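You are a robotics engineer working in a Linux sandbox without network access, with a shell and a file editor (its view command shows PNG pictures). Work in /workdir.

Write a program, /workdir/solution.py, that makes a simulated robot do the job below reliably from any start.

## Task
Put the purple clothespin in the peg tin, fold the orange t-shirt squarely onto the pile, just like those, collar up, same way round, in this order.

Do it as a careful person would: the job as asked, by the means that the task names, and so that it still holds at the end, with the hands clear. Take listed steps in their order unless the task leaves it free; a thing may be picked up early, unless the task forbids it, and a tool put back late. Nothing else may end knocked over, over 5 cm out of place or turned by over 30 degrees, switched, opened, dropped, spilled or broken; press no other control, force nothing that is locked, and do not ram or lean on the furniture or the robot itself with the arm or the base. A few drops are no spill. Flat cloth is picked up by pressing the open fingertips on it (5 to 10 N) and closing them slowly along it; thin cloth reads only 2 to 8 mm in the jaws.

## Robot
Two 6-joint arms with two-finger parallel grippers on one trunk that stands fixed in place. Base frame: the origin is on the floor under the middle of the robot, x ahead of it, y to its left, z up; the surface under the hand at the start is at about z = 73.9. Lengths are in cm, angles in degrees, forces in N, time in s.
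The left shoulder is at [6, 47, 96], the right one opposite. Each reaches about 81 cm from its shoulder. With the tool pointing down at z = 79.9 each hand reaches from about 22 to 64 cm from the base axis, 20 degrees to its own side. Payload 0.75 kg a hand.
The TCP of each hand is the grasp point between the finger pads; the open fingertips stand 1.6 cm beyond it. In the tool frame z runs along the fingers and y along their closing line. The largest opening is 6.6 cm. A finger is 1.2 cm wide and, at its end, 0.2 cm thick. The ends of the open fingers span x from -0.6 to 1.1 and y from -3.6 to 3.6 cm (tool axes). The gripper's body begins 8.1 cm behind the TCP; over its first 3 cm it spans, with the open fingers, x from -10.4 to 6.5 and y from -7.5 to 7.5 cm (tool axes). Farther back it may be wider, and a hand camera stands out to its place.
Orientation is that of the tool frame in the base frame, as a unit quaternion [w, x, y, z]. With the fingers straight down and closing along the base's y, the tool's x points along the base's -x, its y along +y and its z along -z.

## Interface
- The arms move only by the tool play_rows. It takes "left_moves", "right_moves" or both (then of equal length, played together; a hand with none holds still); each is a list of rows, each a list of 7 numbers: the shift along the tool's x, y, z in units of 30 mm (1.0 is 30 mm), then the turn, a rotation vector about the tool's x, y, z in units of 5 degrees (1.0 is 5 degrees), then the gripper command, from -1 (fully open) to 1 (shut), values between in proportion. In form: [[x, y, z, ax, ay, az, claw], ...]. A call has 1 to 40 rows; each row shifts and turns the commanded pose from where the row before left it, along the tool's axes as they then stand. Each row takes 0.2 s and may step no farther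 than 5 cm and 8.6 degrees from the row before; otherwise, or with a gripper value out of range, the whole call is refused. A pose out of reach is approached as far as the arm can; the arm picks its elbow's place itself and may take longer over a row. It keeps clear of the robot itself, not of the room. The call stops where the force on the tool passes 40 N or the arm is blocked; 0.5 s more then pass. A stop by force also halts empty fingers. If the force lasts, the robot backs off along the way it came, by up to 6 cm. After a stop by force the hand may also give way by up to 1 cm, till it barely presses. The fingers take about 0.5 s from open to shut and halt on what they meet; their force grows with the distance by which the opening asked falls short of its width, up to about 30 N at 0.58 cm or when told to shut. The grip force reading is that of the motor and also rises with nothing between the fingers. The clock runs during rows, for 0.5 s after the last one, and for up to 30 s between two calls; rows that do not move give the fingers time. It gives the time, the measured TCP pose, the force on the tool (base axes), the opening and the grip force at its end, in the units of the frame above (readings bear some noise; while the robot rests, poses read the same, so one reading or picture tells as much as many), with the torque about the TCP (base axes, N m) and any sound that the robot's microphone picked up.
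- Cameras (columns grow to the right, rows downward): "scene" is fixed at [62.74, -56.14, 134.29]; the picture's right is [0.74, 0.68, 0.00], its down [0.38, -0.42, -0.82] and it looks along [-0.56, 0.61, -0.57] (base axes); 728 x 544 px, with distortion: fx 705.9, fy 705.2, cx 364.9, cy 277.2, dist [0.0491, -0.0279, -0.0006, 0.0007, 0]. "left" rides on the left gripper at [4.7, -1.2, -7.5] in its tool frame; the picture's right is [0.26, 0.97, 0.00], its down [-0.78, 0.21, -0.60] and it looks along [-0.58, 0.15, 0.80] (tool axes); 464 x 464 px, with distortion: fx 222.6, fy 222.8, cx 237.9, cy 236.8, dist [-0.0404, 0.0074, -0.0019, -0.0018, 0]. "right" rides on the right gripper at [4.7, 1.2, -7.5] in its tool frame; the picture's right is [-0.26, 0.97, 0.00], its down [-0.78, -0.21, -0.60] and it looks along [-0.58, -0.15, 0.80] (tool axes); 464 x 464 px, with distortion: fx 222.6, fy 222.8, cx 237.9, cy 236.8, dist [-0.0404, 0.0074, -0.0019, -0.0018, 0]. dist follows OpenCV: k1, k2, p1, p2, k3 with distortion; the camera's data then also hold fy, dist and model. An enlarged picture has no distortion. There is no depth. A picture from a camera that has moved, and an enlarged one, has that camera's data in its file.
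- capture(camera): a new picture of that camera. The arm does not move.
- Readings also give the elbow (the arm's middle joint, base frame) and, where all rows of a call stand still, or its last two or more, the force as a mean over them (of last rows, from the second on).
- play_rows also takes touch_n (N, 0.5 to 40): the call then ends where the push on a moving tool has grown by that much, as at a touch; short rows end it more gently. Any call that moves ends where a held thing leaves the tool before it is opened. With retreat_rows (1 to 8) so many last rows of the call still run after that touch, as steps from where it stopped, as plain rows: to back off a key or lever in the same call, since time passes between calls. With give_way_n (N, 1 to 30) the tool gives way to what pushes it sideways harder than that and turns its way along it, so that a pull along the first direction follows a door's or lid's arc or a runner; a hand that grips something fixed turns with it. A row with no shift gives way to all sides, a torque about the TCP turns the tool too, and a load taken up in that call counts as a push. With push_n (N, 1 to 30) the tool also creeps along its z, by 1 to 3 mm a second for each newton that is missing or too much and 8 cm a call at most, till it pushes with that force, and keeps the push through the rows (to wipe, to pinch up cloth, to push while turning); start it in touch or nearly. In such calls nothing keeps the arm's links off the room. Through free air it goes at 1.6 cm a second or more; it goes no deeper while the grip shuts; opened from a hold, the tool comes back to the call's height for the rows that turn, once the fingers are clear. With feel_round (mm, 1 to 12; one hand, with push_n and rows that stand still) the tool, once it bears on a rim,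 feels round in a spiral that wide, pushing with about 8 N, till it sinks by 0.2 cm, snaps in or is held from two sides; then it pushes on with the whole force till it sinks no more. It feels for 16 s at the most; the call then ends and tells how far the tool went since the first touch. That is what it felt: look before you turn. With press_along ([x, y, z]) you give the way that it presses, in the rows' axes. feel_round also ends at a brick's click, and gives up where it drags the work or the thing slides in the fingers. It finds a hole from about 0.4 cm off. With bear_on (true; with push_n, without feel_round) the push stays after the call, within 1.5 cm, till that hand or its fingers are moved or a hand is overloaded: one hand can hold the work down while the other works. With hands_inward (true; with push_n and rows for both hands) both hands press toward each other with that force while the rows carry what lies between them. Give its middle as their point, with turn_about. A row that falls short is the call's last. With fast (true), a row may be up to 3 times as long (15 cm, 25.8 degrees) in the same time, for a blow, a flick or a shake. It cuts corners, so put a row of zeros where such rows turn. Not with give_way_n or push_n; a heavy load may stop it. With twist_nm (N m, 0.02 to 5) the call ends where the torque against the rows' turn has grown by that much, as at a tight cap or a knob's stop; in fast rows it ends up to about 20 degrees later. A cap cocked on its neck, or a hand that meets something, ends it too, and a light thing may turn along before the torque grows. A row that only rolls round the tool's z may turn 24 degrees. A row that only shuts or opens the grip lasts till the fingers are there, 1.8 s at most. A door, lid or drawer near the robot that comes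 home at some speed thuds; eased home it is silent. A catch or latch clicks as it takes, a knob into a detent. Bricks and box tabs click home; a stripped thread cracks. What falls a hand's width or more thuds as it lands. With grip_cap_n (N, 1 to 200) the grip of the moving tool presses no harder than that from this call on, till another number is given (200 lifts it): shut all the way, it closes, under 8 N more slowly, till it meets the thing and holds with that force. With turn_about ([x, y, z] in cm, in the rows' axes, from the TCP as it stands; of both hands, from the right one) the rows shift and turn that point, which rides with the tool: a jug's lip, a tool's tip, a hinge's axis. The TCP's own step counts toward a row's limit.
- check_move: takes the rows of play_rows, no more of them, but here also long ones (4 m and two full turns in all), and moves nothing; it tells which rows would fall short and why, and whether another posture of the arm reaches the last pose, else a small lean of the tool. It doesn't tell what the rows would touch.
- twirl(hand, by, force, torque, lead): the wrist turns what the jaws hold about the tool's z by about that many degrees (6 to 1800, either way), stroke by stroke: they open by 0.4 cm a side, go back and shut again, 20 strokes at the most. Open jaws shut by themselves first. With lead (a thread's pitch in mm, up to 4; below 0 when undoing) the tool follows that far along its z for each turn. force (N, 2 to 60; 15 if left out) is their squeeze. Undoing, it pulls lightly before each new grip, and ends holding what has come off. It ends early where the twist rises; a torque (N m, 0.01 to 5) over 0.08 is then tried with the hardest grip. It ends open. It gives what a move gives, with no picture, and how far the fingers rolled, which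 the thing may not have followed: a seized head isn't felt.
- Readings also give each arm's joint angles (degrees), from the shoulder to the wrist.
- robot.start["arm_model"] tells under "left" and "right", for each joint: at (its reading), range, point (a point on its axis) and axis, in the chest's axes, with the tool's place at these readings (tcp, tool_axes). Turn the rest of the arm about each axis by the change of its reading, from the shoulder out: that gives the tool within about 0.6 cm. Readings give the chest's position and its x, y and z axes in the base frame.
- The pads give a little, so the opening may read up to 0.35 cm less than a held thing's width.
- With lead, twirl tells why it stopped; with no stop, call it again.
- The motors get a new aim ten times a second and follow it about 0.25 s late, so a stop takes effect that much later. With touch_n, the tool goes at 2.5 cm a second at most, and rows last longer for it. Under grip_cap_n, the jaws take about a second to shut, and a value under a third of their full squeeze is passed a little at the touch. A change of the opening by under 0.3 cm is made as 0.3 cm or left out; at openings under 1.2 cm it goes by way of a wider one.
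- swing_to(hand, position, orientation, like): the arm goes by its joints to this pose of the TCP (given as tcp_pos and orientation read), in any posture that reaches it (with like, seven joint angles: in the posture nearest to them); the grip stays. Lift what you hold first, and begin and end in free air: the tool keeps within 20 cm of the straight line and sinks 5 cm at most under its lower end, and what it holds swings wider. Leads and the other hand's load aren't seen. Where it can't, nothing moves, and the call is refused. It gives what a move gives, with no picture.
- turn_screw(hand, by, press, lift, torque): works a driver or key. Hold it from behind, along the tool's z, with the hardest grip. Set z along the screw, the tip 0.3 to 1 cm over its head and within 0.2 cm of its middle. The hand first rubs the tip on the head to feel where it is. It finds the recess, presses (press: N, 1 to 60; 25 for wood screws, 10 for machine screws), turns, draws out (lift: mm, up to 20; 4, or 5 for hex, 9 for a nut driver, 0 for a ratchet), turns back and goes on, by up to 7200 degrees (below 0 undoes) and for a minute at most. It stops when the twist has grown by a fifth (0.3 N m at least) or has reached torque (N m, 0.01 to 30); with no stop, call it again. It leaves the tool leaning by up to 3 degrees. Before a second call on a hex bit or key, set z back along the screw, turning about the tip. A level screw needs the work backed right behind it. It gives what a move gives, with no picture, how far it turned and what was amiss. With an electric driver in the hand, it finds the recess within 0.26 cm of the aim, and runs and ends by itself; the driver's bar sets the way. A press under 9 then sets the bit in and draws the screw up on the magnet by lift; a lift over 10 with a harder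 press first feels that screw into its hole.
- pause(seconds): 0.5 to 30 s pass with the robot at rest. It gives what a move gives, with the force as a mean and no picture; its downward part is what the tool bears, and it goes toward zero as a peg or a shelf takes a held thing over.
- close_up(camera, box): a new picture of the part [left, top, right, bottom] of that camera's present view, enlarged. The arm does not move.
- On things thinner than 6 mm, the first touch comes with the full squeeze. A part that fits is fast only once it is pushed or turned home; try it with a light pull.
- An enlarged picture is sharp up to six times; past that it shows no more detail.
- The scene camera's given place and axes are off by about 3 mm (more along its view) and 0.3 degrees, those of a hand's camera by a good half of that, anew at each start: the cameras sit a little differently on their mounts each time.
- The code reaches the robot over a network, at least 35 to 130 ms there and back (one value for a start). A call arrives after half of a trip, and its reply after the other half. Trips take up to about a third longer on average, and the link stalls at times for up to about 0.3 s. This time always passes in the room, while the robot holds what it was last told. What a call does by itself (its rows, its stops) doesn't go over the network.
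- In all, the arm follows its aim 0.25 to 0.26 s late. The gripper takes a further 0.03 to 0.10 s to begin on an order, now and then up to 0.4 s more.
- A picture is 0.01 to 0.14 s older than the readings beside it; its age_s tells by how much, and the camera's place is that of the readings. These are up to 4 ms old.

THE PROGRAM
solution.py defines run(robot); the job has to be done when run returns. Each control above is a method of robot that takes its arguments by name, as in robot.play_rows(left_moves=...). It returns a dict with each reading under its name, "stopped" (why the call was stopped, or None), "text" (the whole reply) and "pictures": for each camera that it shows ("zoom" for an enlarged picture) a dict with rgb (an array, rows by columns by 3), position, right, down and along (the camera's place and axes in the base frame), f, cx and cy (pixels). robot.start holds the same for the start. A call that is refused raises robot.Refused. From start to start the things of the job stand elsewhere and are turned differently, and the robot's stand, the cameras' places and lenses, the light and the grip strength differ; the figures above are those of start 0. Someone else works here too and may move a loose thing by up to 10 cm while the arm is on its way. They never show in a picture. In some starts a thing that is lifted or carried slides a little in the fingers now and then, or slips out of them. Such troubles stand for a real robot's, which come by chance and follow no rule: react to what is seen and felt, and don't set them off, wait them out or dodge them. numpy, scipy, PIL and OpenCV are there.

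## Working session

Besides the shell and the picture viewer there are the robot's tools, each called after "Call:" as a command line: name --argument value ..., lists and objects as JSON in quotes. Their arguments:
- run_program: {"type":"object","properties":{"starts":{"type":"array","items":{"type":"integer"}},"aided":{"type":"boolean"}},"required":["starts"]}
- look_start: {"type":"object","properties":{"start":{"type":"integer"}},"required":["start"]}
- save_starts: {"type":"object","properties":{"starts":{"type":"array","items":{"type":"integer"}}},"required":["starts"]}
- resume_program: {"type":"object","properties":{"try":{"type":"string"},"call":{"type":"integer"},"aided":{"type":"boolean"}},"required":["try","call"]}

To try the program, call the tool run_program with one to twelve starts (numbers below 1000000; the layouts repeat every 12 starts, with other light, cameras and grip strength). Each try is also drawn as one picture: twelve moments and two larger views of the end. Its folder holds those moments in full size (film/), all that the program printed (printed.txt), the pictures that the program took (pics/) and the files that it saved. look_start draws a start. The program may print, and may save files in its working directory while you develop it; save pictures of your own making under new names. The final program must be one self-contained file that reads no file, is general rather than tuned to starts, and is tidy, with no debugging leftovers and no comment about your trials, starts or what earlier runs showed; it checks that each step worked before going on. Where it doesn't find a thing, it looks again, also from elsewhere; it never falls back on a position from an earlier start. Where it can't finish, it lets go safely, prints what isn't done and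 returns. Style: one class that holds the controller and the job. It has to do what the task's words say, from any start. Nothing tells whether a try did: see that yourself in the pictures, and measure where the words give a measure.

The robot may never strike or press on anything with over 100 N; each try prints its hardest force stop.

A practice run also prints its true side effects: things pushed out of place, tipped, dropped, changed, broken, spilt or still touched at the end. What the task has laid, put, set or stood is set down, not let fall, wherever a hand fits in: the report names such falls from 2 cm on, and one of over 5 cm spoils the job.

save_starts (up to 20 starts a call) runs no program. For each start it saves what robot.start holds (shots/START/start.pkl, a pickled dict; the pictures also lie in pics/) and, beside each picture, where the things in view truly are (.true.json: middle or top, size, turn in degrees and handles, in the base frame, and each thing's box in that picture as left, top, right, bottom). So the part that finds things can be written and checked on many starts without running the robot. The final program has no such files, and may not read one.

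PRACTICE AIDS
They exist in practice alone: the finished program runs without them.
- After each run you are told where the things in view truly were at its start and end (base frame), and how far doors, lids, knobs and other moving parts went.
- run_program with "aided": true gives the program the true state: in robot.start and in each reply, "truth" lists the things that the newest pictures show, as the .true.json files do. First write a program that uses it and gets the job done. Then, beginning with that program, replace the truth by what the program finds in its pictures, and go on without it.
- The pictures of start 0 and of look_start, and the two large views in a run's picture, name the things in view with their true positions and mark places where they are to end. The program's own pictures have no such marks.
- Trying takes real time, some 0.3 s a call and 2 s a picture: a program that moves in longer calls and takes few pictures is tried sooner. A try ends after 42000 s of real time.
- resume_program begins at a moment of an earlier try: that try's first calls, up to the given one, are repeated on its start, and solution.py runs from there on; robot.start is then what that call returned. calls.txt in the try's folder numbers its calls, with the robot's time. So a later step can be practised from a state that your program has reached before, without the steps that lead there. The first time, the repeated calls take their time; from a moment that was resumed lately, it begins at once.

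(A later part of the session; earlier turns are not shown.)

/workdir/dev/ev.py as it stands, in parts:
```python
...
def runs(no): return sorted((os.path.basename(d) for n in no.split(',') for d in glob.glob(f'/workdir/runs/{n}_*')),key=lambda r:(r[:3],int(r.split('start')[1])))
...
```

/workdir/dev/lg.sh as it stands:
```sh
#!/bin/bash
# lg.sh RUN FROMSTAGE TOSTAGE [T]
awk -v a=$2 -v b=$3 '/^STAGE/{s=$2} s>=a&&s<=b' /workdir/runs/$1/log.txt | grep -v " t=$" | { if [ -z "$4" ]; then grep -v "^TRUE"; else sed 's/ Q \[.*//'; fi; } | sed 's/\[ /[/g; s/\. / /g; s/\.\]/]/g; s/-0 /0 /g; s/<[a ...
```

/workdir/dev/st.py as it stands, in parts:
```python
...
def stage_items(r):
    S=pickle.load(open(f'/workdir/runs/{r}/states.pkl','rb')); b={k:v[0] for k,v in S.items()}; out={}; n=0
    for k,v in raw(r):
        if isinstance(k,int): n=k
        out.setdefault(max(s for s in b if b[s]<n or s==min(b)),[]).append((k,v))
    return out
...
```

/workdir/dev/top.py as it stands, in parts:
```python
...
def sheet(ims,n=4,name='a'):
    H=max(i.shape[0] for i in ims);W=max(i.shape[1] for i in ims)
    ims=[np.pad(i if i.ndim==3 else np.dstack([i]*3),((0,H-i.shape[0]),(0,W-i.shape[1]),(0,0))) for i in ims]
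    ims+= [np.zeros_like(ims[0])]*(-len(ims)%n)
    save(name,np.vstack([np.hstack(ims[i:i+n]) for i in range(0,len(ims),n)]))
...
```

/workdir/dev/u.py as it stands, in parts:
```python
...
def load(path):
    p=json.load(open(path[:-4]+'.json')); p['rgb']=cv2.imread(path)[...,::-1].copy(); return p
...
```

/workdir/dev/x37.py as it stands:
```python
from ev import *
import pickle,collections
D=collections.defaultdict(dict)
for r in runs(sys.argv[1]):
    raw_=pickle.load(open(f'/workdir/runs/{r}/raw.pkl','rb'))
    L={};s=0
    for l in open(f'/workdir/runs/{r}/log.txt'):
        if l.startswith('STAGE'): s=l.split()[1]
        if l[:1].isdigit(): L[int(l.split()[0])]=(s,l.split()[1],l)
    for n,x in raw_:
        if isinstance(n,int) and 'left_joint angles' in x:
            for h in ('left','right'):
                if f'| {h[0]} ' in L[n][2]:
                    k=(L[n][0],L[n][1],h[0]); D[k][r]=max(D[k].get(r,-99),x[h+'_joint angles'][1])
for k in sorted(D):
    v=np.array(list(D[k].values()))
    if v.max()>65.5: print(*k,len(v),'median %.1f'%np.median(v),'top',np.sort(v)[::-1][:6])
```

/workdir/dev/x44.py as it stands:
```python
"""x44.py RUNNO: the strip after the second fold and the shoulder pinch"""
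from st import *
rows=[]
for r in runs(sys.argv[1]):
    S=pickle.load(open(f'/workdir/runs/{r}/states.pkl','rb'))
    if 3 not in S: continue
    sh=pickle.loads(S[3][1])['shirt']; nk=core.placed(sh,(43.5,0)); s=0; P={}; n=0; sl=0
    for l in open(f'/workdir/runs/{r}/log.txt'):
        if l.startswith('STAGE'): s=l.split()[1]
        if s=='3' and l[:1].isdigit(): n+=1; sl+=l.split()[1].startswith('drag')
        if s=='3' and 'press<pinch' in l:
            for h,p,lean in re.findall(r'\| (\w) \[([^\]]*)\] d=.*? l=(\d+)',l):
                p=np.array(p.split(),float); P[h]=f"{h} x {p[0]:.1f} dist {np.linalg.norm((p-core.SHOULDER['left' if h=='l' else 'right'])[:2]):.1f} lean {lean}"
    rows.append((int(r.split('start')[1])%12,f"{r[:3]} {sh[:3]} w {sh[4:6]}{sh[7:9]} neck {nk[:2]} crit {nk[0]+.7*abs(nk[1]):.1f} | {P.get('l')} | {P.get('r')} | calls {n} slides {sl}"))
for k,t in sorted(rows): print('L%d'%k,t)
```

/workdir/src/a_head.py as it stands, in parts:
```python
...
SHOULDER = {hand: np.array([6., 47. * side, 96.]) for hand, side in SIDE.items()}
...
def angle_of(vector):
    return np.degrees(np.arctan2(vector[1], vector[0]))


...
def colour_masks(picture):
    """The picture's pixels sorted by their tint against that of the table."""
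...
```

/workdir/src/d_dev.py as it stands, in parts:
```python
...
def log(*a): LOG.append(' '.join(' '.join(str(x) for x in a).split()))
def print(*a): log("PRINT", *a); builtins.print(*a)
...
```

Call:
run_program --starts '[298424,64809,774065,216104,444130,318013,102091,141029]' --aided true

```text
start 298424: the program ran to its end; ended at 288 s after 232 calls; force stops 0; side effects: none; picture: runs/063_start298424/film.png
truly, at the start (base frame, cm): purple clothespin middle [28.4, 46.8, 73.7], turned -62.0 degrees; peg tin top [30.3, -25.0, 73.7], turned 168.0 degrees; orange t-shirt middle [50.4, 11.2, 73.5], its own corners (two of the hem, then the upper outer ends) [[29.0, -7.8, 73.4], [25.6, 25.4, 73.4], [59.2, 37.5, 73.5], [64.4, -12.8, 73.5]], the middle of its top edge [70.5, 13.3, 73.4], 100% lying open; clothespin jaw middle [27.7, 46.4, 73.7], turned to -0.0 degrees (shut 0.0, open 14.0); peg tin middle [30.3, -25.0, 75.2], turned -102.0 degrees
truly, at the end (base frame, cm): purple clothespin middle [29.9, -24.2, 74.1], turned 2.0 degrees; peg tin top [30.3, -25.0, 73.7], turned 168.0 degrees; orange t-shirt middle [54.2, -36.0, 78.7], its own corners (two of the hem, then the upper outer ends) [[61.1, -33.2, 78.4], [60.5, -37.3, 78.3], [55.8, -34.5, 77.8], [59.9, -41.3, 79.2]], the middle of its top edge [66.1, -37.4, 77.5], 28% lying open; folded child t-shirt middle [55.0, -36.7, 76.3], turned -98.0 degrees; folded child t-shirt middle [54.9, -36.9, 74.2], turned -100.0 degrees; peg tin middle [30.3, -25.0, 75.2], turned -102.0 degrees; clothespin jaw middle [30.1, -25.0, 74.1], turned to -0.0 degrees (shut 0.0, open 14.0); rag carton middle [66.7, -62.3, 79.2], turned -84.0 degrees; mending carton middle [64.0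, 65.7, 79.2], turned -94.0 degrees
truly, parts that move: clothespin jaw turns from 0 (shut) to 14 (open) degrees: -0 at the start, -0 to -0 on the way, -0 at the end

start 64809: the program ran to its end; ended at 259 s after 194 calls; force stops 0; side effects: none; picture: runs/063_start64809/film.png
truly, at the start (base frame, cm): purple clothespin middle [38.7, 24.7, 73.7], turned -160.0 degrees; peg tin top [31.1, -35.1, 73.7], turned -177.0 degrees; orange t-shirt middle [43.0, -3.7, 73.5], its own corners (two of the hem, then the upper outer ends) [[21.6, -22.5, 73.4], [18.4, 10.6, 73.5], [52.0, 22.5, 73.5], [56.9, -27.7, 73.6]], the middle of its top edge [63.2, -1.8, 73.4], 100% lying open; peg tin middle [31.1, -35.1, 75.3], turned -87.0 degrees; clothespin jaw middle [38.3, 25.4, 73.7], turned to -0.0 degrees (shut 0.0, open 14.0); folded child t-shirt middle [54.0, -44.1, 76.4], turned -100.0 degrees; folded child t-shirt middle [53.8, -43.8, 74.3], turned -103.0 degrees
truly, at the end (base frame, cm): purple clothespin middle [30.9, -34.9, 74.1], turned 176.0 degrees; peg tin top [31.1, -35.1, 73.7], turned -177.0 degrees; orange t-shirt middle [52.8, -43.7, 78.7], its own corners (two of the hem, then the upper outer ends) [[59.9, -42.4, 78.6], [58.7, -48.7, 78.4], [56.2, -40.5, 78.4], [58.7, -48.1, 79.0]], the middle of its top edge [64.2, -46.1, 77.6], 29% lying open; folded child t-shirt middle [54.0, -44.1, 76.4], turned -100.0 degrees; folded child t-shirt middle [53.8, -43.8, 74.3], turned -103.0 degrees; peg tin middle [31.1, -35.1, 75.3], turned -87.0 degrees; clothespin jaw middle [30.9, -34.1, 74.1], turned to -0.0 degrees (shut 0.0, open 14.0); mending carton middle [55.5, 57.1, 79.3], turned -89.0 degrees; rag carton middle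 [69.4, -70.1, 79.3], turned -79.0 degrees
truly, parts that move: clothespin jaw turns from 0 (shut) to 14 (open) degrees: -0 at the start, -0 to -0 on the way, -0 at the end

start 774065: the program ran to its end; ended at 270 s after 205 calls; force stops 0; side effects: none; picture: runs/063_start774065/film.png
truly, at the start (base frame, cm): purple clothespin middle [26.3, 36.7, 75.0], turned -52.0 degrees; peg tin top [33.4, -22.3, 75.0], turned -174.0 degrees; orange t-shirt middle [49.7, 8.4, 74.8], its own corners (two of the hem, then the upper outer ends) [[28.3, -10.5, 74.7], [25.0, 22.7, 74.7], [58.6, 34.6, 74.8], [63.6, -15.6, 74.8]], the middle of its top edge [69.8, 10.4, 74.7], 100% lying open; clothespin jaw middle [25.8, 36.1, 75.0], turned to -0.0 degrees (shut 0.0, open 14.0); peg tin middle [33.4, -22.3, 76.5], turned -84.0 degrees; folded child t-shirt middle [56.6, -28.0, 77.6], turned -86.0 degrees
truly, at the end (base frame, cm): purple clothespin middle [33.4, -22.2, 75.4], turned -1.0 degrees; peg tin top [33.4, -22.3, 75.0], turned -174.0 degrees; orange t-shirt middle [56.2, -28.1, 80.0], its own corners (two of the hem, then the upper outer ends) [[61.7, -25.9, 79.6], [62.3, -30.4, 79.7], [59.2, -24.6, 79.6], [63.3, -31.8, 81.0]], the middle of its top edge [66.5, -26.4, 78.9], 27% lying open; folded child t-shirt middle [56.6, -28.0, 77.6], turned -86.0 degrees; folded child t-shirt middle [56.4, -27.9, 75.5], turned -89.0 degrees; peg tin middle [33.4, -22.3, 76.5], turned -84.0 degrees; clothespin jaw middle [33.4, -23.0, 75.4], turned to -0.0 degrees (shut 0.0, open 14.0); rag carton middle [76.1, -58.6, 80.5], turned -79.0 degrees
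truly, parts that move: clothespin jaw turns from 0 (shut) to 14 (open) degrees: -0 at the start, -0 to -0 on the way, -0 at the end

start 216104: the program ran to its end; ended at 256 s after 190 calls; force stops 0; side effects: none; picture: runs/063_start216104/film.png
truly, at the start (base frame, cm): purple clothespin middle [28.4, 46.8, 73.5], turned -62.0 degrees; peg tin top [30.3, -25.0, 73.5], turned 168.0 degrees; orange t-shirt middle [50.4, 11.2, 73.3], its own corners (two of the hem, then the upper outer ends) [[29.0, -7.8, 73.2], [25.6, 25.3, 73.3], [59.2, 37.4, 73.3], [64.3, -12.8, 73.4]], the middle of its top edge [70.5, 13.2, 73.2], 100% lying open; clothespin jaw middle [27.7, 46.4, 73.5], turned to -0.0 degrees (shut 0.0, open 14.0); peg tin middle [30.3, -25.0, 75.1], turned -102.0 degrees; folded child t-shirt middle [55.0, -36.7, 76.2], turned -98.0 degrees; folded child t-shirt middle [54.9, -36.9, 74.0], turned -100.0 degrees
truly, at the end (base frame, cm): purple clothespin middle [30.0, -24.3, 73.9], turned 2.0 degrees; peg tin top [30.3, -25.0, 73.5], turned 168.0 degrees; orange t-shirt middle [54.2, -36.5, 78.4], its own corners (two of the hem, then the upper outer ends) [[61.4, -35.2, 78.1], [60.3, -39.2, 78.1], [60.4, -32.9, 78.2], [59.5, -42.4, 79.1]], the middle of its top edge [65.2, -37.5, 77.4], 27% lying open; folded child t-shirt middle [55.0, -36.7, 76.2], turned -98.0 degrees; folded child t-shirt middle [54.9, -36.9, 74.0], turned -100.0 degrees; peg tin middle [30.3, -25.0, 75.1], turned -102.0 degrees; clothespin jaw middle [30.2, -25.1, 73.9], turned to -0.0 degrees (shut 0.0, open 14.0); rag carton middle [66.6, -62.3, 79.0], turned -84.0 degrees; mending carton middle [64.1, 65.7, 79.0], turned -94.0 degrees
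truly, parts that move: clothespin jaw turns from 0 (shut) to 14 (open) degrees: -0 at the start, -0 to 0.9 on the way, -0 at the end
Stopped because the t-shirt does not lie folded on the pile. Not done: making it smooth and square there

start 444130: the program ran to its end; ended at 268 s after 205 calls; force stops 0; side effects: none; picture: runs/063_start444130/film.png
truly, at the start (base frame, cm): purple clothespin middle [29.5, 20.2, 75.0], turned 17.0 degrees; peg tin top [32.9, -38.8, 75.0], turned -163.0 degrees; orange t-shirt middle [49.9, 0.9, 74.8], its own corners (two of the hem, then the upper outer ends) [[26.9, -15.9, 74.7], [26.6, 17.4, 74.8], [61.2, 26.2, 74.8], [61.6, -24.3, 74.8]], the middle of its top edge [70.2, 1.0, 74.7], 100% lying open; peg tin middle [32.9, -38.8, 76.5], turned -73.0 degrees; clothespin jaw middle [29.8, 19.5, 75.0], turned to -0.0 degrees (shut 0.0, open 14.0); folded child t-shirt middle [57.8, -42.6, 77.6], turned -80.0 degrees; folded child t-shirt middle [57.8, -41.7, 75.5], turned -83.0 degrees
truly, at the end (base frame, cm): purple clothespin middle [32.4, -37.5, 75.4], turned 9.0 degrees; peg tin top [32.9, -38.8, 75.0], turned -163.0 degrees; orange t-shirt middle [57.1, -43.4, 80.0], its own corners (two of the hem, then the upper outer ends) [[63.3, -40.1, 79.5], [63.5, -44.6, 79.6], [63.0, -38.6, 79.9], [63.5, -47.5, 81.3]], the middle of its top edge [68.4, -42.0, 79.2], 28% lying open; folded child t-shirt middle [57.8, -42.6, 77.6], turned -80.0 degrees; folded child t-shirt middle [57.8, -41.7, 75.5], turned -83.0 degrees; peg tin middle [32.9, -38.8, 76.5], turned -73.0 degrees; clothespin jaw middle [32.6, -38.3, 75.4], turned to -0.0 degrees (shut 0.0, open 14.0); rag carton middle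 [68.8, -70.0, 80.5], turned -84.0 degrees; mending carton middle [67.9, 58.0, 80.5], turned -95.0 degrees
truly, parts that move: clothespin jaw turns from 0 (shut) to 14 (open) degrees: -0 at the start, -0 to 0.2 on the way, -0 at the end

start 318013: the program ran to its end; ended at 264 s after 206 calls; force stops 0; side effects: none; picture: runs/063_start318013/film.png
truly, at the start (base frame, cm): purple clothespin middle [29.1, 24.8, 74.4], turned 60.0 degrees; peg tin top [26.7, -49.7, 74.3], turned -179.0 degrees; orange t-shirt middle [46.8, -11.1, 74.1], its own corners (two of the hem, then the upper outer ends) [[22.4, -25.9, 74.1], [24.9, 7.3, 74.1], [60.1, 13.3, 74.2], [56.4, -37.1, 74.2]], the middle of its top edge [67.0, -12.6, 74.1], 100% lying open; clothespin jaw middle [29.9, 24.5, 74.4], turned to -0.0 degrees (shut 0.0, open 14.0); peg tin middle [26.7, -49.7, 75.9], turned -89.0 degrees; folded child t-shirt middle [50.0, -51.2, 77.0], turned -111.0 degrees; folded child t-shirt middle [49.9, -50.8, 74.9], turned -113.0 degrees
truly, at the end (base frame, cm): purple clothespin middle [26.6, -49.5, 74.8], turned -179.0 degrees; peg tin top [26.7, -49.7, 74.3], turned -179.0 degrees; orange t-shirt middle [49.3, -50.4, 79.4], its own corners (two of the hem, then the upper outer ends) [[56.1, -51.5, 79.1], [55.0, -54.2, 79.1], [53.1, -48.0, 78.9], [54.5, -56.3, 79.9]], the middle of its top edge [59.8, -55.0, 78.2], 28% lying open; folded child t-shirt middle [50.0, -51.2, 77.0], turned -111.0 degrees; folded child t-shirt middle [49.9, -50.8, 74.9], turned -113.0 degrees; peg tin middle [26.7, -49.7, 75.9], turned -89.0 degrees; clothespin jaw middle [26.5, -48.7, 74.8], turned to -0.0 degrees (shut 0.0, open 14.0); mending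 carton middle [69.3, 44.4, 79.9], turned -99.0 degrees; rag carton middle [59.8, -83.2, 79.9], turned -89.0 degrees
truly, parts that move: clothespin jaw turns from 0 (shut) to 14 (open) degrees: -0 at the start, -0 to -0 on the way, -0 at the end

start 102091: the program ran to its end; ended at 252 s after 205 calls; force stops 0; side effects: none; picture: runs/063_start102091/film.png
truly, at the start (base frame, cm): purple clothespin middle [34.4, 32.3, 74.8], turned 114.0 degrees; peg tin top [26.0, -37.4, 74.8], turned 167.0 degrees; orange t-shirt middle [43.0, 0.4, 74.6], its own corners (two of the hem, then the upper outer ends) [[19.7, -16.0, 74.5], [20.1, 17.3, 74.6], [54.8, 25.5, 74.6], [54.2, -25.0, 74.6]], the middle of its top edge [63.3, 0.2, 74.5], 100% lying open; clothespin jaw middle [35.1, 32.8, 74.8], turned to -0.0 degrees (shut 0.0, open 14.0); peg tin middle [26.0, -37.4, 76.3], turned -103.0 degrees; folded child t-shirt middle [48.7, -42.5, 77.5], turned -93.0 degrees; folded child t-shirt middle [48.5, -42.4, 75.3], turned -95.0 degrees
truly, at the end (base frame, cm): purple clothespin middle [25.6, -37.4, 75.2], turned -177.0 degrees; peg tin top [26.1, -37.4, 74.8], turned 167.0 degrees; orange t-shirt middle [48.7, -42.4, 79.7], its own corners (two of the hem, then the upper outer ends) [[55.7, -40.9, 79.4], [55.2, -45.6, 79.4], [54.3, -38.9, 80.1], [54.9, -47.3, 80.3]], the middle of its top edge [59.5, -42.9, 78.7], 28% lying open; folded child t-shirt middle [48.7, -42.5, 77.5], turned -93.0 degrees; folded child t-shirt middle [48.5, -42.4, 75.3], turned -95.0 degrees; peg tin middle [26.1, -37.4, 76.3], turned -103.0 degrees; clothespin jaw middle [25.5, -36.6, 75.2], turned to -0.0 degrees (shut 0.0, open 14.0); rag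 carton middle [63.3, -71.3, 80.3], turned -85.0 degrees; mending carton middle [63.0, 56.7, 80.3], turned -95.0 degrees
truly, parts that move: clothespin jaw turns from 0 (shut) to 14 (open) degrees: -0 at the start, -0 to -0 on the way, -0 at the end

start 141029: the program ran to its end; ended at 282 s after 212 calls; force stops 0; side effects: none; picture: runs/063_start141029/film.png
truly, at the start (base frame, cm): purple clothespin middle [26.3, 36.7, 74.4], turned -52.0 degrees; peg tin top [33.4, -22.3, 74.4], turned -174.0 degrees; orange t-shirt middle [49.7, 8.4, 74.2], its own corners (two of the hem, then the upper outer ends) [[28.3, -10.5, 74.1], [25.0, 22.7, 74.1], [58.6, 34.6, 74.2], [63.6, -15.6, 74.2]], the middle of its top edge [69.8, 10.4, 74.1], 100% lying open; peg tin middle [33.4, -22.3, 75.9], turned -84.0 degrees; clothespin jaw middle [25.8, 36.1, 74.4], turned to -0.0 degrees (shut 0.0, open 14.0); folded child t-shirt middle [56.6, -28.0, 77.0], turned -86.0 degrees; folded child t-shirt middle [56.4, -27.9, 74.9], turned -89.0 degrees; mending carton middle [63.7, 68.8, 79.9], turned -90.0 degrees
truly, at the end (base frame, cm): purple clothespin middle [33.2, -22.0, 74.8], turned 0.0 degrees; orange t-shirt middle [56.2, -27.4, 79.3], its own corners (two of the hem, then the upper outer ends) [[62.4, -25.7, 79.2], [62.7, -28.4, 78.7], [59.2, -24.3, 78.9], [62.6, -31.3, 80.0]], the middle of its top edge [68.1, -27.4, 78.2], 28% lying open; folded child t-shirt middle [56.6, -28.0, 77.0], turned -86.0 degrees; folded child t-shirt middle [56.4, -27.9, 74.9], turned -89.0 degrees; peg tin middle [33.4, -22.3, 75.9], turned -84.0 degrees; clothespin jaw middle [33.3, -22.8, 74.8], turned to -0.0 degrees (shut 0.0, open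 14.0); rag carton middle [76.1, -58.6, 79.9], turned -79.0 degrees
truly, parts that move: clothespin jaw turns from 0 (shut) to 14 (open) degrees: -0 at the start, -0 to 1.1 on the way, -0 at the end
```

```bash
cd /workdir/dev && python3 x44.py 063; python3 x37.py 063; for d in ../runs/063_*; do echo $d $(grep STAGE $d/log.txt | awk '{printf "%s:%s ",$2,$5}') $(grep -c '!!' $d/log.txt); done; python3 sq.py 063 last
```

```text
L1 063 [18.3  1.4  0.1] w [8.2 9.4][8.2 8.5] neck [61.8  1.5] crit 62.9 | l x 62.3 dist 68.4 lean 33 | r x 61.8 dist 68.7 lean 34 | calls 23 slides 0
L5 063 [18.2  2.8  3.1] w [7.7 9. ][9.1 9.3] neck [61.7  5.2] crit 65.3 | l x 58.2 dist 62.6 lean 34 | r x 59.0 dist 69.5 lean 37 | calls 34 slides 1
L5 063 [19.1  3.   4.3] w [ 7.  10.3][8.2 9.1] neck [62.5  6.3] crit 66.9 | l x 56.8 dist 62.1 lean 33 | r x 58.1 dist 67.7 lean 35 | calls 36 slides 1
L7 063 [17.4  0.   0.9] w [8.3 8.6][8.6 8.8] neck [60.9  0.8] crit 61.4 | l x 61.3 dist 67.2 lean 33 | r x 61.4 dist 68.7 lean 33 | calls 23 slides 0
L8 063 [17.3  0.6 -1.6] w [7.9 8.5][8.4 8.7] neck [60.8 -0.6] crit 61.2 | l x 61.4 dist 68.3 lean 33 | r x 60.3 dist 66.9 lean 33 | calls 23 slides 0
L8 063 [18.2  1.5 -3.1] w [7.6 8.2][8.9 9.1] neck [61.6 -0.8] crit 62.2 | l x 62.1 dist 68.7 lean 35 | r x 60.9 dist 67.6 lean 33 | calls 23 slides 0
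L9 063 [20.3 -0.4  1.7] w [8.7 9.3][9.8 8.7] neck [63.8  1. ] crit 64.4 | l x 62.7 dist 68.6 lean 35 | r x 63.3 dist 69.7 lean 39 | calls 24 slides 0
L10 063 [18.6  0.7 -1.6] w [8.1 8.6][8.9 9.6] neck [62.1 -0.6] crit 62.5 | l x 61.6 dist 67.8 lean 33 | r x 62.0 dist 68.6 lean 33 | calls 24 slides 0
1 carry<lay_side_over l 8 median 63.0 top [65.7 63.7 63.6 63.  63.  62.9]
1 let_go<lay_side_over r 8 median 66.5 top [67.2 66.9 66.8 66.6 66.5 66.4]
1 pinch<lay_side_over l 8 median 63.9 top [68.  66.3 65.5 64.  63.7 60.7]
1 press<pinch l 8 median 63.7 top [68.  66.  65.6 63.7 63.6 60.8]
1 settle<lay_side_over l 8 median 63.5 top [65.8 64.5 63.9 63.7 63.3 63.1]
2 let_go<lay_side_over l 8 median 67.0 top [67.6 67.2 67.1 67.  66.9 66.6]
2 rise<survey l 8 median 63.6 top [65.6 64.5 64.2 63.7 63.5 62.8]
3 lay_collar_over<fold_in_half r 8 median 63.4 top [66.3 66.  64.9 63.6 63.2 62.9]
3 pinch<lay_collar_over l 8 median 66.7 top [68.9 67.7 67.7 67.5 65.8 63.4]
3 pinch<lay_collar_over r 8 median 66.5 top [67.8 67.8 67.6 67.2 65.7 64.9]
3 press<pinch l 8 median 66.4 top [68.1 67.3 67.3 67.3 65.5 63. ]
3 press<pinch r 8 median 66.2 top [67.3 67.3 67.2 66.8 65.5 64.6]
3 settle<pinch l 6 median 62.6 top [66.4 65.2 63.4 61.9 50.3 50.2]
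3 settle<pinch r 5 median 62.5 top [66.3 65.6 62.5 61.9 61.5]
4 pinch<tow_round l 8 median 65.6 top [70.  68.3 66.  65.8 65.4 65.2]
4 press<pinch l 8 median 65.3 top [66.9 66.  65.7 65.5 65.1 64.8]
4 settle<pinch l 4 median 65.7 top [67.  66.5 64.9 61.1]
../runs/063_start102091 0:0 1:57 2:106 3:129 4:152 5:173 6:187 0
../runs/063_start141029 0:0 1:57 2:103 3:125 4:161 5:181 6:196 0
../runs/063_start216104 0:0 1:60 2:105 3:127 4:150 5:171 6:184 0
../runs/063_start298424 0:0 1:60 2:107 3:129 4:152 5:189 6:203 0
../runs/063_start318013 0:0 1:63 2:109 3:131 4:154 5:184 6:200 0
../runs/063_start444130 0:0 1:61 2:107 3:129 4:153 5:173 6:189 0
../runs/063_start64809 0:0 1:60 2:106 3:128 4:152 5:172 6:188 0
../runs/063_start774065 0:0 1:59 2:108 3:131 4:165 5:185 6:199 0
  64809 fit -11.2,8.9 8.7,9.9 8.6,-9.2 -9.6,-8.9 | neck [10.4 -0.2] top 4.0 Q -11.7,9.3 9.2,10.2 8.8,-8.9 -10.2,-9.1
 102091 fit -9.1,9.1 10.2,8.8 9.9,-9.8 -9.2,-8.4 | neck [11.2 -0.6] top 3.2 Q -9.6,9.0 11.8,8.8 11.4,-8.7 -9.6,-8.2
 102091 fit -10.2,8.6 9.8,9.4 9.5,-9.7 -9.1,-8.3 | neck [10.8  0.2] top 3.2 Q -10.5,8.9 10.7,9.4 11.2,-8.2 -9.5,-8.3
 141029 fit -9.8,9.1 9.9,9.6 9.2,-9.8 -9.3,-6.9 | neck [11.6 -0. ] top 3.5 Q -10.6,9.4 10.6,10.1 10.0,-8.5 -9.6,-7.1
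 141029 fit -9.9,9.0 9.9,9.5 9.1,-9.8 -10.3,-7.2 | neck [11.5 -0.2] top 3.5 Q -10.8,9.4 10.6,9.9 9.9,-8.6 -10.6,-7.7
 216104 fit -10.9,8.7 9.2,9.7 8.8,-8.9 -10.0,-8.4 | neck [10.2  0.6] top 3.3 Q -11.2,8.6 10.2,9.4 9.2,-8.0 -10.0,-8.7
 298424 fit -11.7,7.2 7.3,12.2 10.6,-5.9 -7.1,-9.2 | neck [10.9  4.8] top 3.8 Q -11.9,7.1 8.2,12.7 11.5,-2.3 -7.7,-8.7
 298424 fit -11.4,8.1 9.4,10.1 9.4,-7.9 -9.7,-8.3 | neck [11.1  0.9] top 3.8 Q -11.7,7.7 9.5,10.3 12.6,-4.6 -9.5,-8.6
 318013 fit -10.6,8.7 9.3,10.0 8.3,-9.6 -10.3,-7.5 | neck [10.5 -0. ] top 3.6 Q -11.1,8.6 9.2,10.5 9.4,-8.8 -10.9,-7.7
 444130 fit -10.3,6.7 9.9,7.9 8.7,-10.3 -9.5,-10.4 | neck [10.6 -1.3] top 4.0 Q -10.8,6.7 10.3,8.3 9.0,-9.7 -9.9,-10.7
 444130 fit -10.3,8.5 10.2,8.0 8.1,-10.2 -10.9,-8.7 | neck [10.5 -1.2] top 3.8 Q -11.0,8.3 10.7,8.3 9.1,-9.4 -11.6,-9.1
 774065 fit -10.7,8.0 9.7,9.8 8.8,-9.6 -8.7,-8.7 | neck [10.   0.9] top 3.9 Q -11.2,8.0 10.2,10.0 9.3,-7.5 -8.6,-8.6
```

View /workdir/pics/a.png

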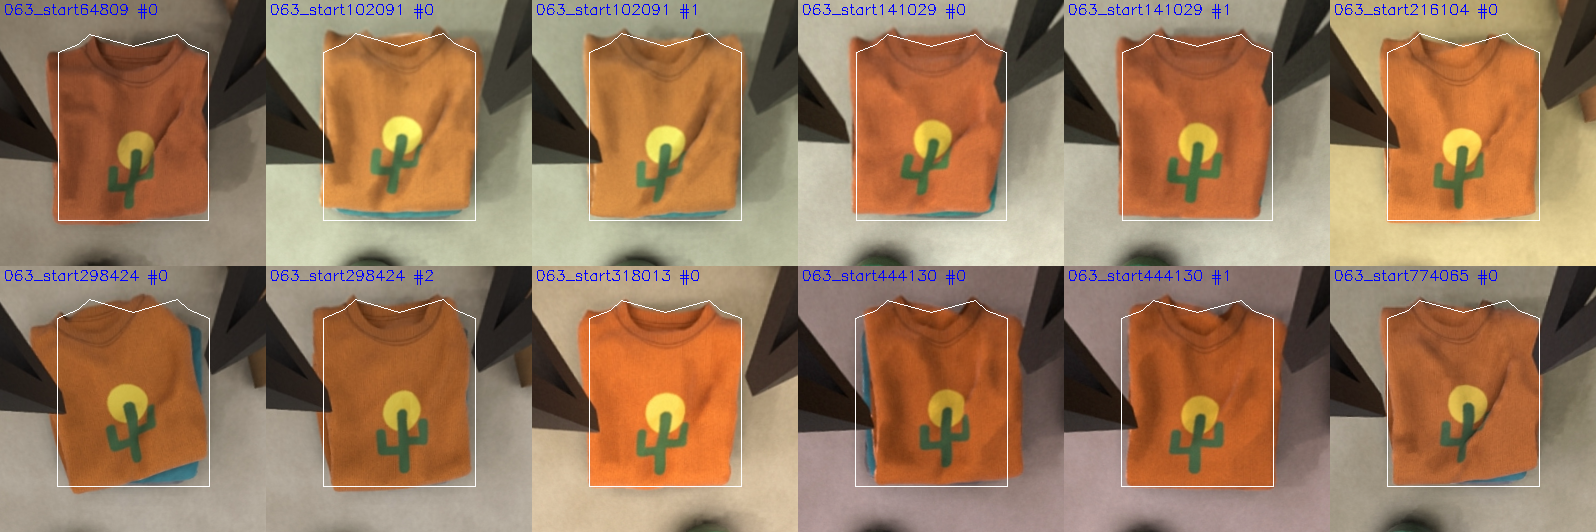

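```bash
cd /workdir/dev && ./lg.sh 063_start216104 5 6 | grep "FIT\|PRINT"; ./lg.sh 063_start298424 3 5 | grep -A40 "FIT shirt" | grep -v "survey\|rise\|press\|LM" | cut -c1-150; ./lg.sh 063_start216104 5 5 | cut -c1-130; for d in ../runs/063_* ../runs/056_*; do echo ${d##*/} $(awk '/^STAGE/{s=$2} s==3' $d/log.txt | grep "LM\|FIT" | tail -3 | sed 's/cov.*//') $(awk '/^STAGE/{s=$2} s==6' $d/log.txt | grep -o "cov.*out ...."); done
python3 - <<'EOF'
from st import *
F=[v for k,v in stage_items('063_start216104')[6] if k=='fit'][-1]; T=[]
for v in F['views']:
    v=dec(v); m=core.colour_masks(v); T+= [v['rgb'], np.dstack([m['shirt']*255,m['plain']*255,m['dark']*255])]
sheet(T,4)
EOF
```

```text
FIT shirt [44.4 9.5 9.1 20.2 17.5] cov 0.78 out 0.00 guess [44 10.1 9.2]
FIT shirt [44.8 -26.7 64.9 -28 62.4 -46.5 43.8 -43.7] cov 0.96 out 0.09 guess [44.8 -26.2 65 ]
PRINT Stopped because the t-shirt does not lie folded on the pile Not done: making it smooth and square there
FIT shirt [39.2 -1.3 176.8 21.6 17.7] cov 1.00 out 0.00 guess [39 -1.1 176.9]
STAGE 4 turn_packet call 152 table 73.34 squint [5.7 2.6 1.4] [-2.9 -3.3 -0.2] w=983
153 look_down t=175.2 | r [51.7 -36.3 97.4] d=[-0.2 -0.2 0.1] l=13 F=[-4 0 -1] g=6.59/0
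155 look_down t=176.7 | r [52.4 -36.1 86.9] d=[0.2 0 0.6] l=12 F=[0 0 1] g=6.59/0
FIT pile [54.8 -36.4 -6.5 21 18.3] cov 0.99 out 0.00 guess [55.2 -36.3 -5.2]
157 approach t=179.2 | l [38 3.7 76.5] d=[0.2 0.1 0.3] l=1 F=[-2 3 1] g=2.15/0
160 drag t=183.5 | l [36.5 8.6 74.4] d=[0.1 -0.8 0.4] l=1 F=[2 -3 3] g=2.15/1
FIT shirt [37.6 3.7 176.1 21.7 17.7] cov 1.00 out 0.00 guess [38 3 176.8]
166 approach t=189.6 | l [47.7 3.2 76.9] d=[0.2 0.1 0.7] l=8 F=[-3 3 0] g=6.01/0
168 pinch t=191.0 | l [47.9 2.9 75 ] d=[0.1 -0.1 0.2] l=8 F=[-1 0 1] g=4.6/0
171 pinch t=193.4 | l [47.6 3.2 74.5] d=[0.2 0.2 -1.3] l=8 F=[5 -5 0] g=4.6/0
174 pinch t=195.8 | l [47.3 3.4 74.9] d=[0.2 0.3 -1.1] l=8 F=[4 -4 -2] g=4.6/0
175 settle t=196.5 | l [46.9 3.3 74.9] d=[0 0.4 -0.6] l=8 F=[2 -2 0] g=4.6/0
180 pinch t=202.0 | l [47.3 2.5 74.2] d=[0.4 -0.3 0.6] l=9 F=[-2 2 6] g=0.35/33
181 pinch t=203.4 | l [47 2.8 75.4] d=[-0.3 0.3 -1.2] l=8 F=[-3 2 0] g=0.35/33
182 tow_round t=212.0 | l [37.4 22.7 76.3] d=[2.5 10.5 0 ] l=1 F=[1 -1 -2] g=0.31/33
183 tow_round t=214.3 | l [35.1 12.6 76.7] d=[0.3 0.4 0.3] l=1 F=[-2 2 1] g=0.31/33
184 let_go t=216.7 | l [32.9 12.2 79.8] d=[0.3 0.5 -0.7] l=1 F=[0 0 -2] g=2.03/0
FIT shirt [43.8 15.5 10.3 21.1 17.7] cov 1.00 out 0.00 guess [43.8 14.9 15 ]
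STAGE 5 stack_packet call 189 table 73.34 squint [5.7 2.6 1.4] [-2.9 -3.3 -0.2] w=1510
190 park t=223.9 | l [36.3 37.7 99.9] d=[0.3 -0.3 0.5] l=0 F=[3 0 0] g=6.59/0
191 look_down t=226.5 | r [40.8 14.5 95.5] d=[0 -0.4 0.1] l=41 F=[-3 -5 0] g=6.59/0
193 look_down t=227.9 | r [40.9 14.5 84.6] d=[0.1 -0.4 0.3] l=36 F=[-5 -4 0] g=6.59/0
FIT shirt [44.2 15 13.2 21.1 17.7] cov 0.68 out 0.00 guess [43.8 15.5 10.3]
195 approach t=229.8 | r [47.4 6.8 77.1] d=[0.1 -0.2 0.4] l=51 F=[-2 -3 2] g=6.01/0
198 scoop t=234.5 | r [46.9 11.6 75.3] d=[0.8 -0.6 0.1] l=51 F=[-2 -4 2] g=6.01/0
199 scoop t=236.1 | r [47.2 11.3 74.8] d=[-0.3 0.9 1.1] l=52 F=[-1 0 5] g=0.74/30
200 carry t=244.7 | r [56.5 -37.3 82.6] d=[0.1 4.1 3.7] l=4 F=[2 2 0] g=0.66/27
201 carry t=246.0 | r [56.8 -40.3 79.3] d=[0.3 1.1 0.4] l=4 F=[1 2 4] g=0.66/28
202 settle t=246.8 | r [56.5 -40.5 78.8] d=[0.4 1.9 0.2] l=5 F=[2 3 5] g=0.66/28
203 tow_onto_pile t=249.2 | r [55.3 -43.9 83.9] d=[-0.6 0.6 -1.7] l=5 F=[1 0 -1] g=4.99/0
STAGE 5 stack_packet call 171 table 73.15 squint [4.8 2.9 1.3] [-2.6 -2.9 -0.3] w=1217
172 park t=218.6 | l [36.2 38 99.9] d=[0.2 0 0.7] l=0 F=[2 0 1] g=6.6/0
173 look_down t=221.3 | r [41 9.3 95.5] d=[-0.1 -0.3 0.3] l=29 F=[-2 -3 0] g=6.6/0
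175 look_down t=222.9 | r [41.1 9.3 84.3] d=[0.1 -0.3 0.1] l=23 F=[-2 -4 0] g=6.6/0
FIT shirt [44.4 9.5 9.1 20.2 17.5] cov 0.78 out 0.00 guess [44 10.1 9.2]
177 approach t=225.0 | r [47.4 1.3 77.5] d=[0.1 -0.1 0.7] l=41 F=[0 1 0] g=6.01/0
178 press t=226.6 | r [47.3 1.2 75.8] d=[0 -0.2 -1.5] l=41 F=[-2 -1 1] g=6.01/0
179 press t=227.9 | r [47.3 1.3 75.6] d=[0 -0.1 0.2] l=41 F=[-4 -6 9] g=5.98/0
180 scoop t=229.9 | r [47.2 5.9 75.5] d=[0.7 -0.7 0.3] l=41 F=[-5 -8 4] g=6.01/0
181 scoop t=232.0 | r [46.4 5.9 74.5] d=[-0.5 1.2 0.9] l=42 F=[0 4 6] g=0.93/33
182 carry t=240.1 | r [55.7 -40.1 79 ] d=[-0.1 1.1 0.3] l=4 F=[0 1 3] g=0.87/32
183 settle t=240.9 | r [55.8 -40.4 78.9] d=[0 1.7 0.4] l=5 F=[0 3 4] g=0.9/32
184 tow_onto_pile t=243.4 | r [54.7 -43.6 83.7] d=[-0.9 0.5 -1.8] l=4 F=[0 0 -1] g=5.05/0
063_start102091 LM [ 3. -0.4] LM [1.9 0.2] FIT shirt [ 38.4 -0.4 181.7 21.8 17.9] cov 0.96 out 0.00 cov 0.96 out 0.00
063_start141029 LM [1.8 1.4] LM [2.2 1.5] FIT shirt [ 40.2 4.7 183.9 21.4 17.9] cov 0.92 out 0.00 cov 0.93 out 0.00
063_start216104 LM [ 2.8 -1.1] LM [ 1.9 -0.5] FIT shirt [ 38.5 -1.1 177.4 21.8 17.9] cov 0.96 out 0.09
063_start298424 LM [ 3.1 -2.4] LM [ 2.5 -1.3] FIT shirt [ 39.2 -1.3 176.8 21.6 17.7] cov 0.91 out 0.00 cov 0.95 out 0.00 cov 0.95 out 0.00
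063_start318013 LM [ 0.2 -1.5] LM [ 0.6 -0.2] FIT shirt [ 37.2 0.8 180.4 21.8 18.1] cov 0.96 out 0.00
063_start444130 LM [2. 1.3] LM [1.6 2.4] FIT shirt [ 38.7 1.5 179.5 21.8 18. ] cov 0.94 out 0.00 cov 0.94 out 0.00
063_start64809 LM [1.5 1.1] LM [1.4 2.8] FIT shirt [ 38.7 2.6 182.7 21.2 18.3] cov 0.91 out 0.00
063_start774065 LM [2.9 0.6] LM [2. 1.7] FIT shirt [ 40. 4.7 185.2 21.9 18.2] cov 0.95 out 0.00
056_start131076 LM [0.8 0.3] LM [0.6 0.4] FIT shirt [ 38.8 1.8 182. 21.9 17.7] cov 0.92 out 0.00 cov 0.92 out 0.00 cov 0.93 out 0.00
056_start18189 LM [0.7 0.2] LM [1.4 1.2] FIT shirt [ 38.5 1.4 179.5 21.1 18.4] cov 0.87 out 0.00 cov 0.95 out 0.00 cov 0.90 out 0.00 cov 0.90 out 0.00
056_start262153 LM [ 1.7 -1.1] LM [ 1.9 -0.4] FIT shirt [ 38.4 0.4 179.3 21.4 17.7] cov 0.95 out 0.00
056_start393218 LM [ 2.3 -1.7] LM [ 1.5 -1.1] FIT shirt [ 38.7 -0.6 181.2 21.6 17.4] cov 0.95 out 0.00
056_start480010 LM [ 1. -1.4] LM [ 1.1 -0.5] FIT shirt [ 37.7 -2.1 181. 21.5 17.2] cov 0.92 out 0.00 cov 0.94 out 0.00
056_start49163 LM [ 2.4 -0.2] LM [ 1.2 -0.4] FIT shirt [ 39.4 -0.2 178.9 21.6 17.1] cov 0.94 out 0.00
056_start524295 LM [ 2.5 -0.3] LM [ 1.6 -0.5] FIT shirt [ 39.4 1.1 177.6 21.5 18.1] cov 0.91 out 0.00 cov 0.91 out 0.00 cov 0.93 out 0.00
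056_start654320 LM [2. 0.8] LM [1.9 1.9] FIT shirt [ 38.2 2.1 181.1 22.1 18.8] cov 0.94 out 0.00 cov 0.93 out 0.00 cov 0.93 out 0.00 cov 0.92 out 0.00 cov 0.87 out 0.00
056_start655373 LM [1.7 1.5] LM [0.9 1.6] FIT shirt [ 39.7 2.9 180.1 21.2 17.5] cov 0.95 out 0.00 cov 0.95 out 0.00
056_start786438 LM [1.3 0. ] LM [1.7 0.6] FIT shirt [ 38.2 0.3 175.5 21.5 17.7] cov 0.94 out 0.00 cov 0.99 out 0.00
056_start900004 LM [ 1.2 -1.7] LM [ 0.2 -0.9] FIT shirt [ 38.9 -0.4 180.6 21.5 17.7] cov 0.91 out 0.00 cov 0.91 out 0.00
056_start917515 LM [ 1.7 -2.4] LM [ 0.8 -0.9] FIT shirt [ 38.2 -1.5 179.3 21.4 17.9] cov 0.95 out 0.00 cov 0.96 out 0.00
```

View /workdir/pics/a.png

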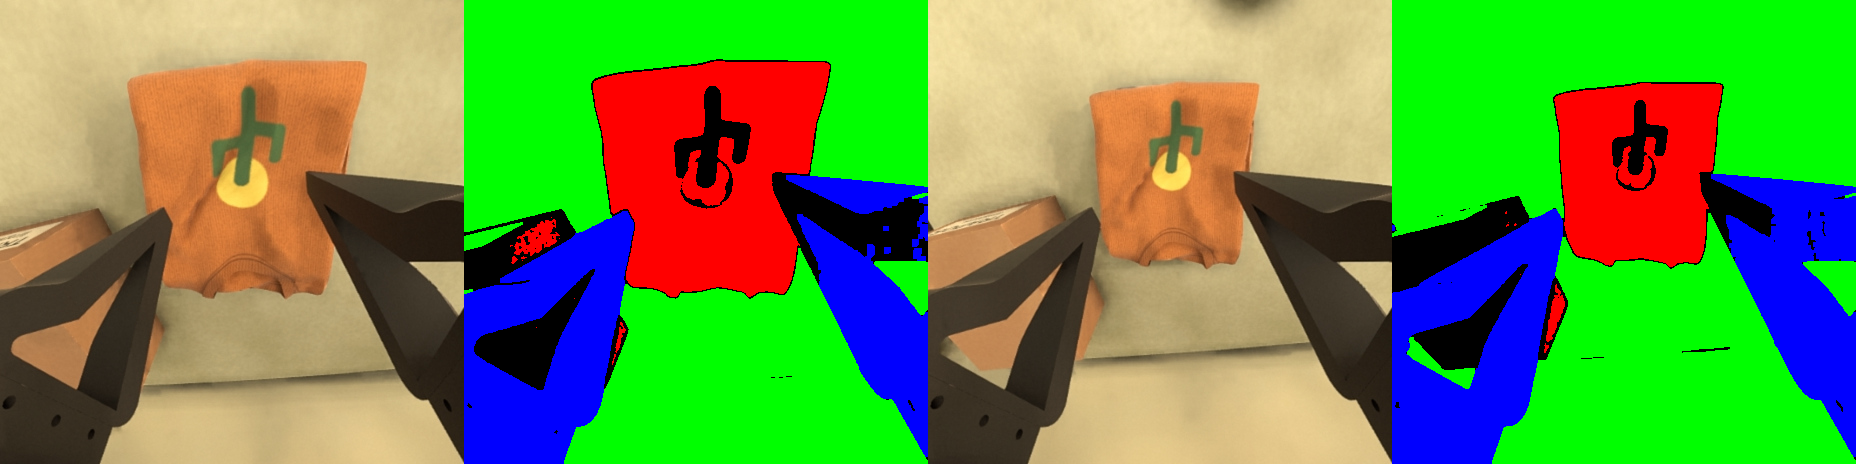

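```bash
cd /workdir/dev && cat > x45.py <<'EOF'
"""x45.py RUNNO: scoop reach against the landing"""
from ev import *
rows=[]
for r in runs(sys.argv[1]):
    S=pickle.load(open(f'/workdir/runs/{r}/states.pkl','rb'))
    if 6 not in S or 5 not in S: continue
    g=pickle.loads(S[6][1])['pile']; pk=pickle.loads(S[5][1])['packet']; s=0; sc=q=None; nf=0; dr=0
    for l in open(f'/workdir/runs/{r}/log.txt'):
        if l.startswith('STAGE'): s=l.split()[1]
        if s=='4' and ' drag<' in l: dr+=1
        if s=='5' and ' scoop<' in l: sc=re.search(r'\| r \[([^\]]*)\] d=.*? l=(\d+).*g=([\d.]+)',l).groups()
        if s=='6' and l.startswith('FIT'):
            nf+=1
            if q is None: q=np.array(re.search(r'\[([^\]]*)\]',l).group(1).split(),float).reshape(4,2)
    p=np.array(sc[0].split(),float); d=np.linalg.norm((p-core.SHOULDER['right'])[:2])
    sk=core.angle_of(q[1]+q[2]-q[0]-q[3])-g[2]
    rows.append((d,f"{r[:3]} L{int(r.split('start')[1])%12:<2} {pk[:3]} drag {dr} lean {sc[1]} gap {sc[2]} skew {sk:.0f} pulls {nf-1}"))
for d,t in sorted(rows): print('%.1f'%d,t)
EOF
python3 x45.py 055,056,063
```

```text
58.5 055 L4  [37.6  5.2  5.4] drag 0 lean 41 gap 0.97 skew -13 pulls 5
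59.0 056 L4  [37.2  5.7 11.2] drag 0 lean 41 gap 0.97 skew -5 pulls 1
59.2 056 L0  [36.   7.1  6. ] drag 0 lean 41 gap 1.03 skew -10 pulls 2
59.2 056 L6  [36.8  5.7 11.6] drag 0 lean 41 gap 1.03 skew -1 pulls 1
59.9 055 L6  [35.6  7.2  5.9] drag 0 lean 41 gap 0.99 skew -1 pulls 1
60.8 063 L7  [40.5  4.8  3.7] drag 0 lean 41 gap 0.82 skew -2 pulls 1
61.5 055 L0  [36.8  9.2 13.7] drag 2 lean 41 gap 0.87 skew -10 pulls 2
62.1 055 L7  [42.3  5.8  6. ] drag 0 lean 41 gap 0.86 skew -6 pulls 1
62.2 055 L3  [41.7  6.9  8. ] drag 0 lean 41 gap 0.8 skew -10 pulls 1
62.6 056 L7  [41.5  6.7  9.9] drag 0 lean 41 gap 0.7 skew -1 pulls 1
63.9 056 L2  [44.4  6.4  8.3] drag 0 lean 40 gap 0.94 skew 0 pulls 0
64.3 056 L11 [44.1  8.3  9.5] drag 0 lean 41 gap 0.93 skew -1 pulls 0
65.3 063 L1  [44.1  8.6  9.2] drag 0 lean 41 gap 0.69 skew -1 pulls 0
65.5 056 L1  [44.5  9.  13.6] drag 0 lean 41 gap 0.89 skew 4 pulls 0
65.6 056 L3  [42.3 11.2 15.8] drag 0 lean 41 gap 0.76 skew -6 pulls 2
65.8 056 L10 [43.9  7.5 12.2] drag 0 lean 41 gap 0.96 skew 3 pulls 1
65.8 055 L2  [43.7 10.2 11.6] drag 0 lean 40 gap 0.87 skew -1 pulls 2
66.6 063 L8  [44.  10.1  9.2] drag 0 lean 42 gap 0.93 skew 1 pulls 0
66.8 056 L9  [43.7 10.8  7.6] drag 0 lean 41 gap 0.76 skew -9 pulls 3
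67.2 056 L5  [43.1 12.2 17.2] drag 0 lean 42 gap 0.86 skew 4 pulls 1
67.6 063 L5  [44.5 12.2 10.4] drag 0 lean 42 gap 0.78 skew -4 pulls 1
67.9 055 L1  [43.5 12.7 11.6] drag 0 lean 41 gap 0.84 skew 3 pulls 1
67.9 063 L10 [43.1 11.5  7.8] drag 0 lean 42 gap 1.09 skew 2 pulls 1
68.0 063 L9  [42.6 12.   8.7] drag 0 lean 42 gap 0.88 skew 1 pulls 0
68.9 063 L5  [43.7 13.8  9. ] drag 0 lean 43 gap 0.79 skew 1 pulls 0
68.9 056 L8  [44.3 13.4  7.5] drag 0 lean 43 gap 0.73 skew -14 pulls 4
69.1 055 L11 [43.4 14.4 12.4] drag 2 lean 44 gap 1.09 skew 15 pulls 2
69.4 055 L5  [44.4 13.3 14.5] drag 0 lean 45 gap 0.99 skew 8 pulls 1
70.8 055 L9  [43.5 14.2  9.8] drag 0 lean 49 gap 0.99 skew 4 pulls 2
71.4 063 L8  [43.8 15.5 10.3] drag 1 lean 52 gap 0.74 skew 13 pulls 2
```

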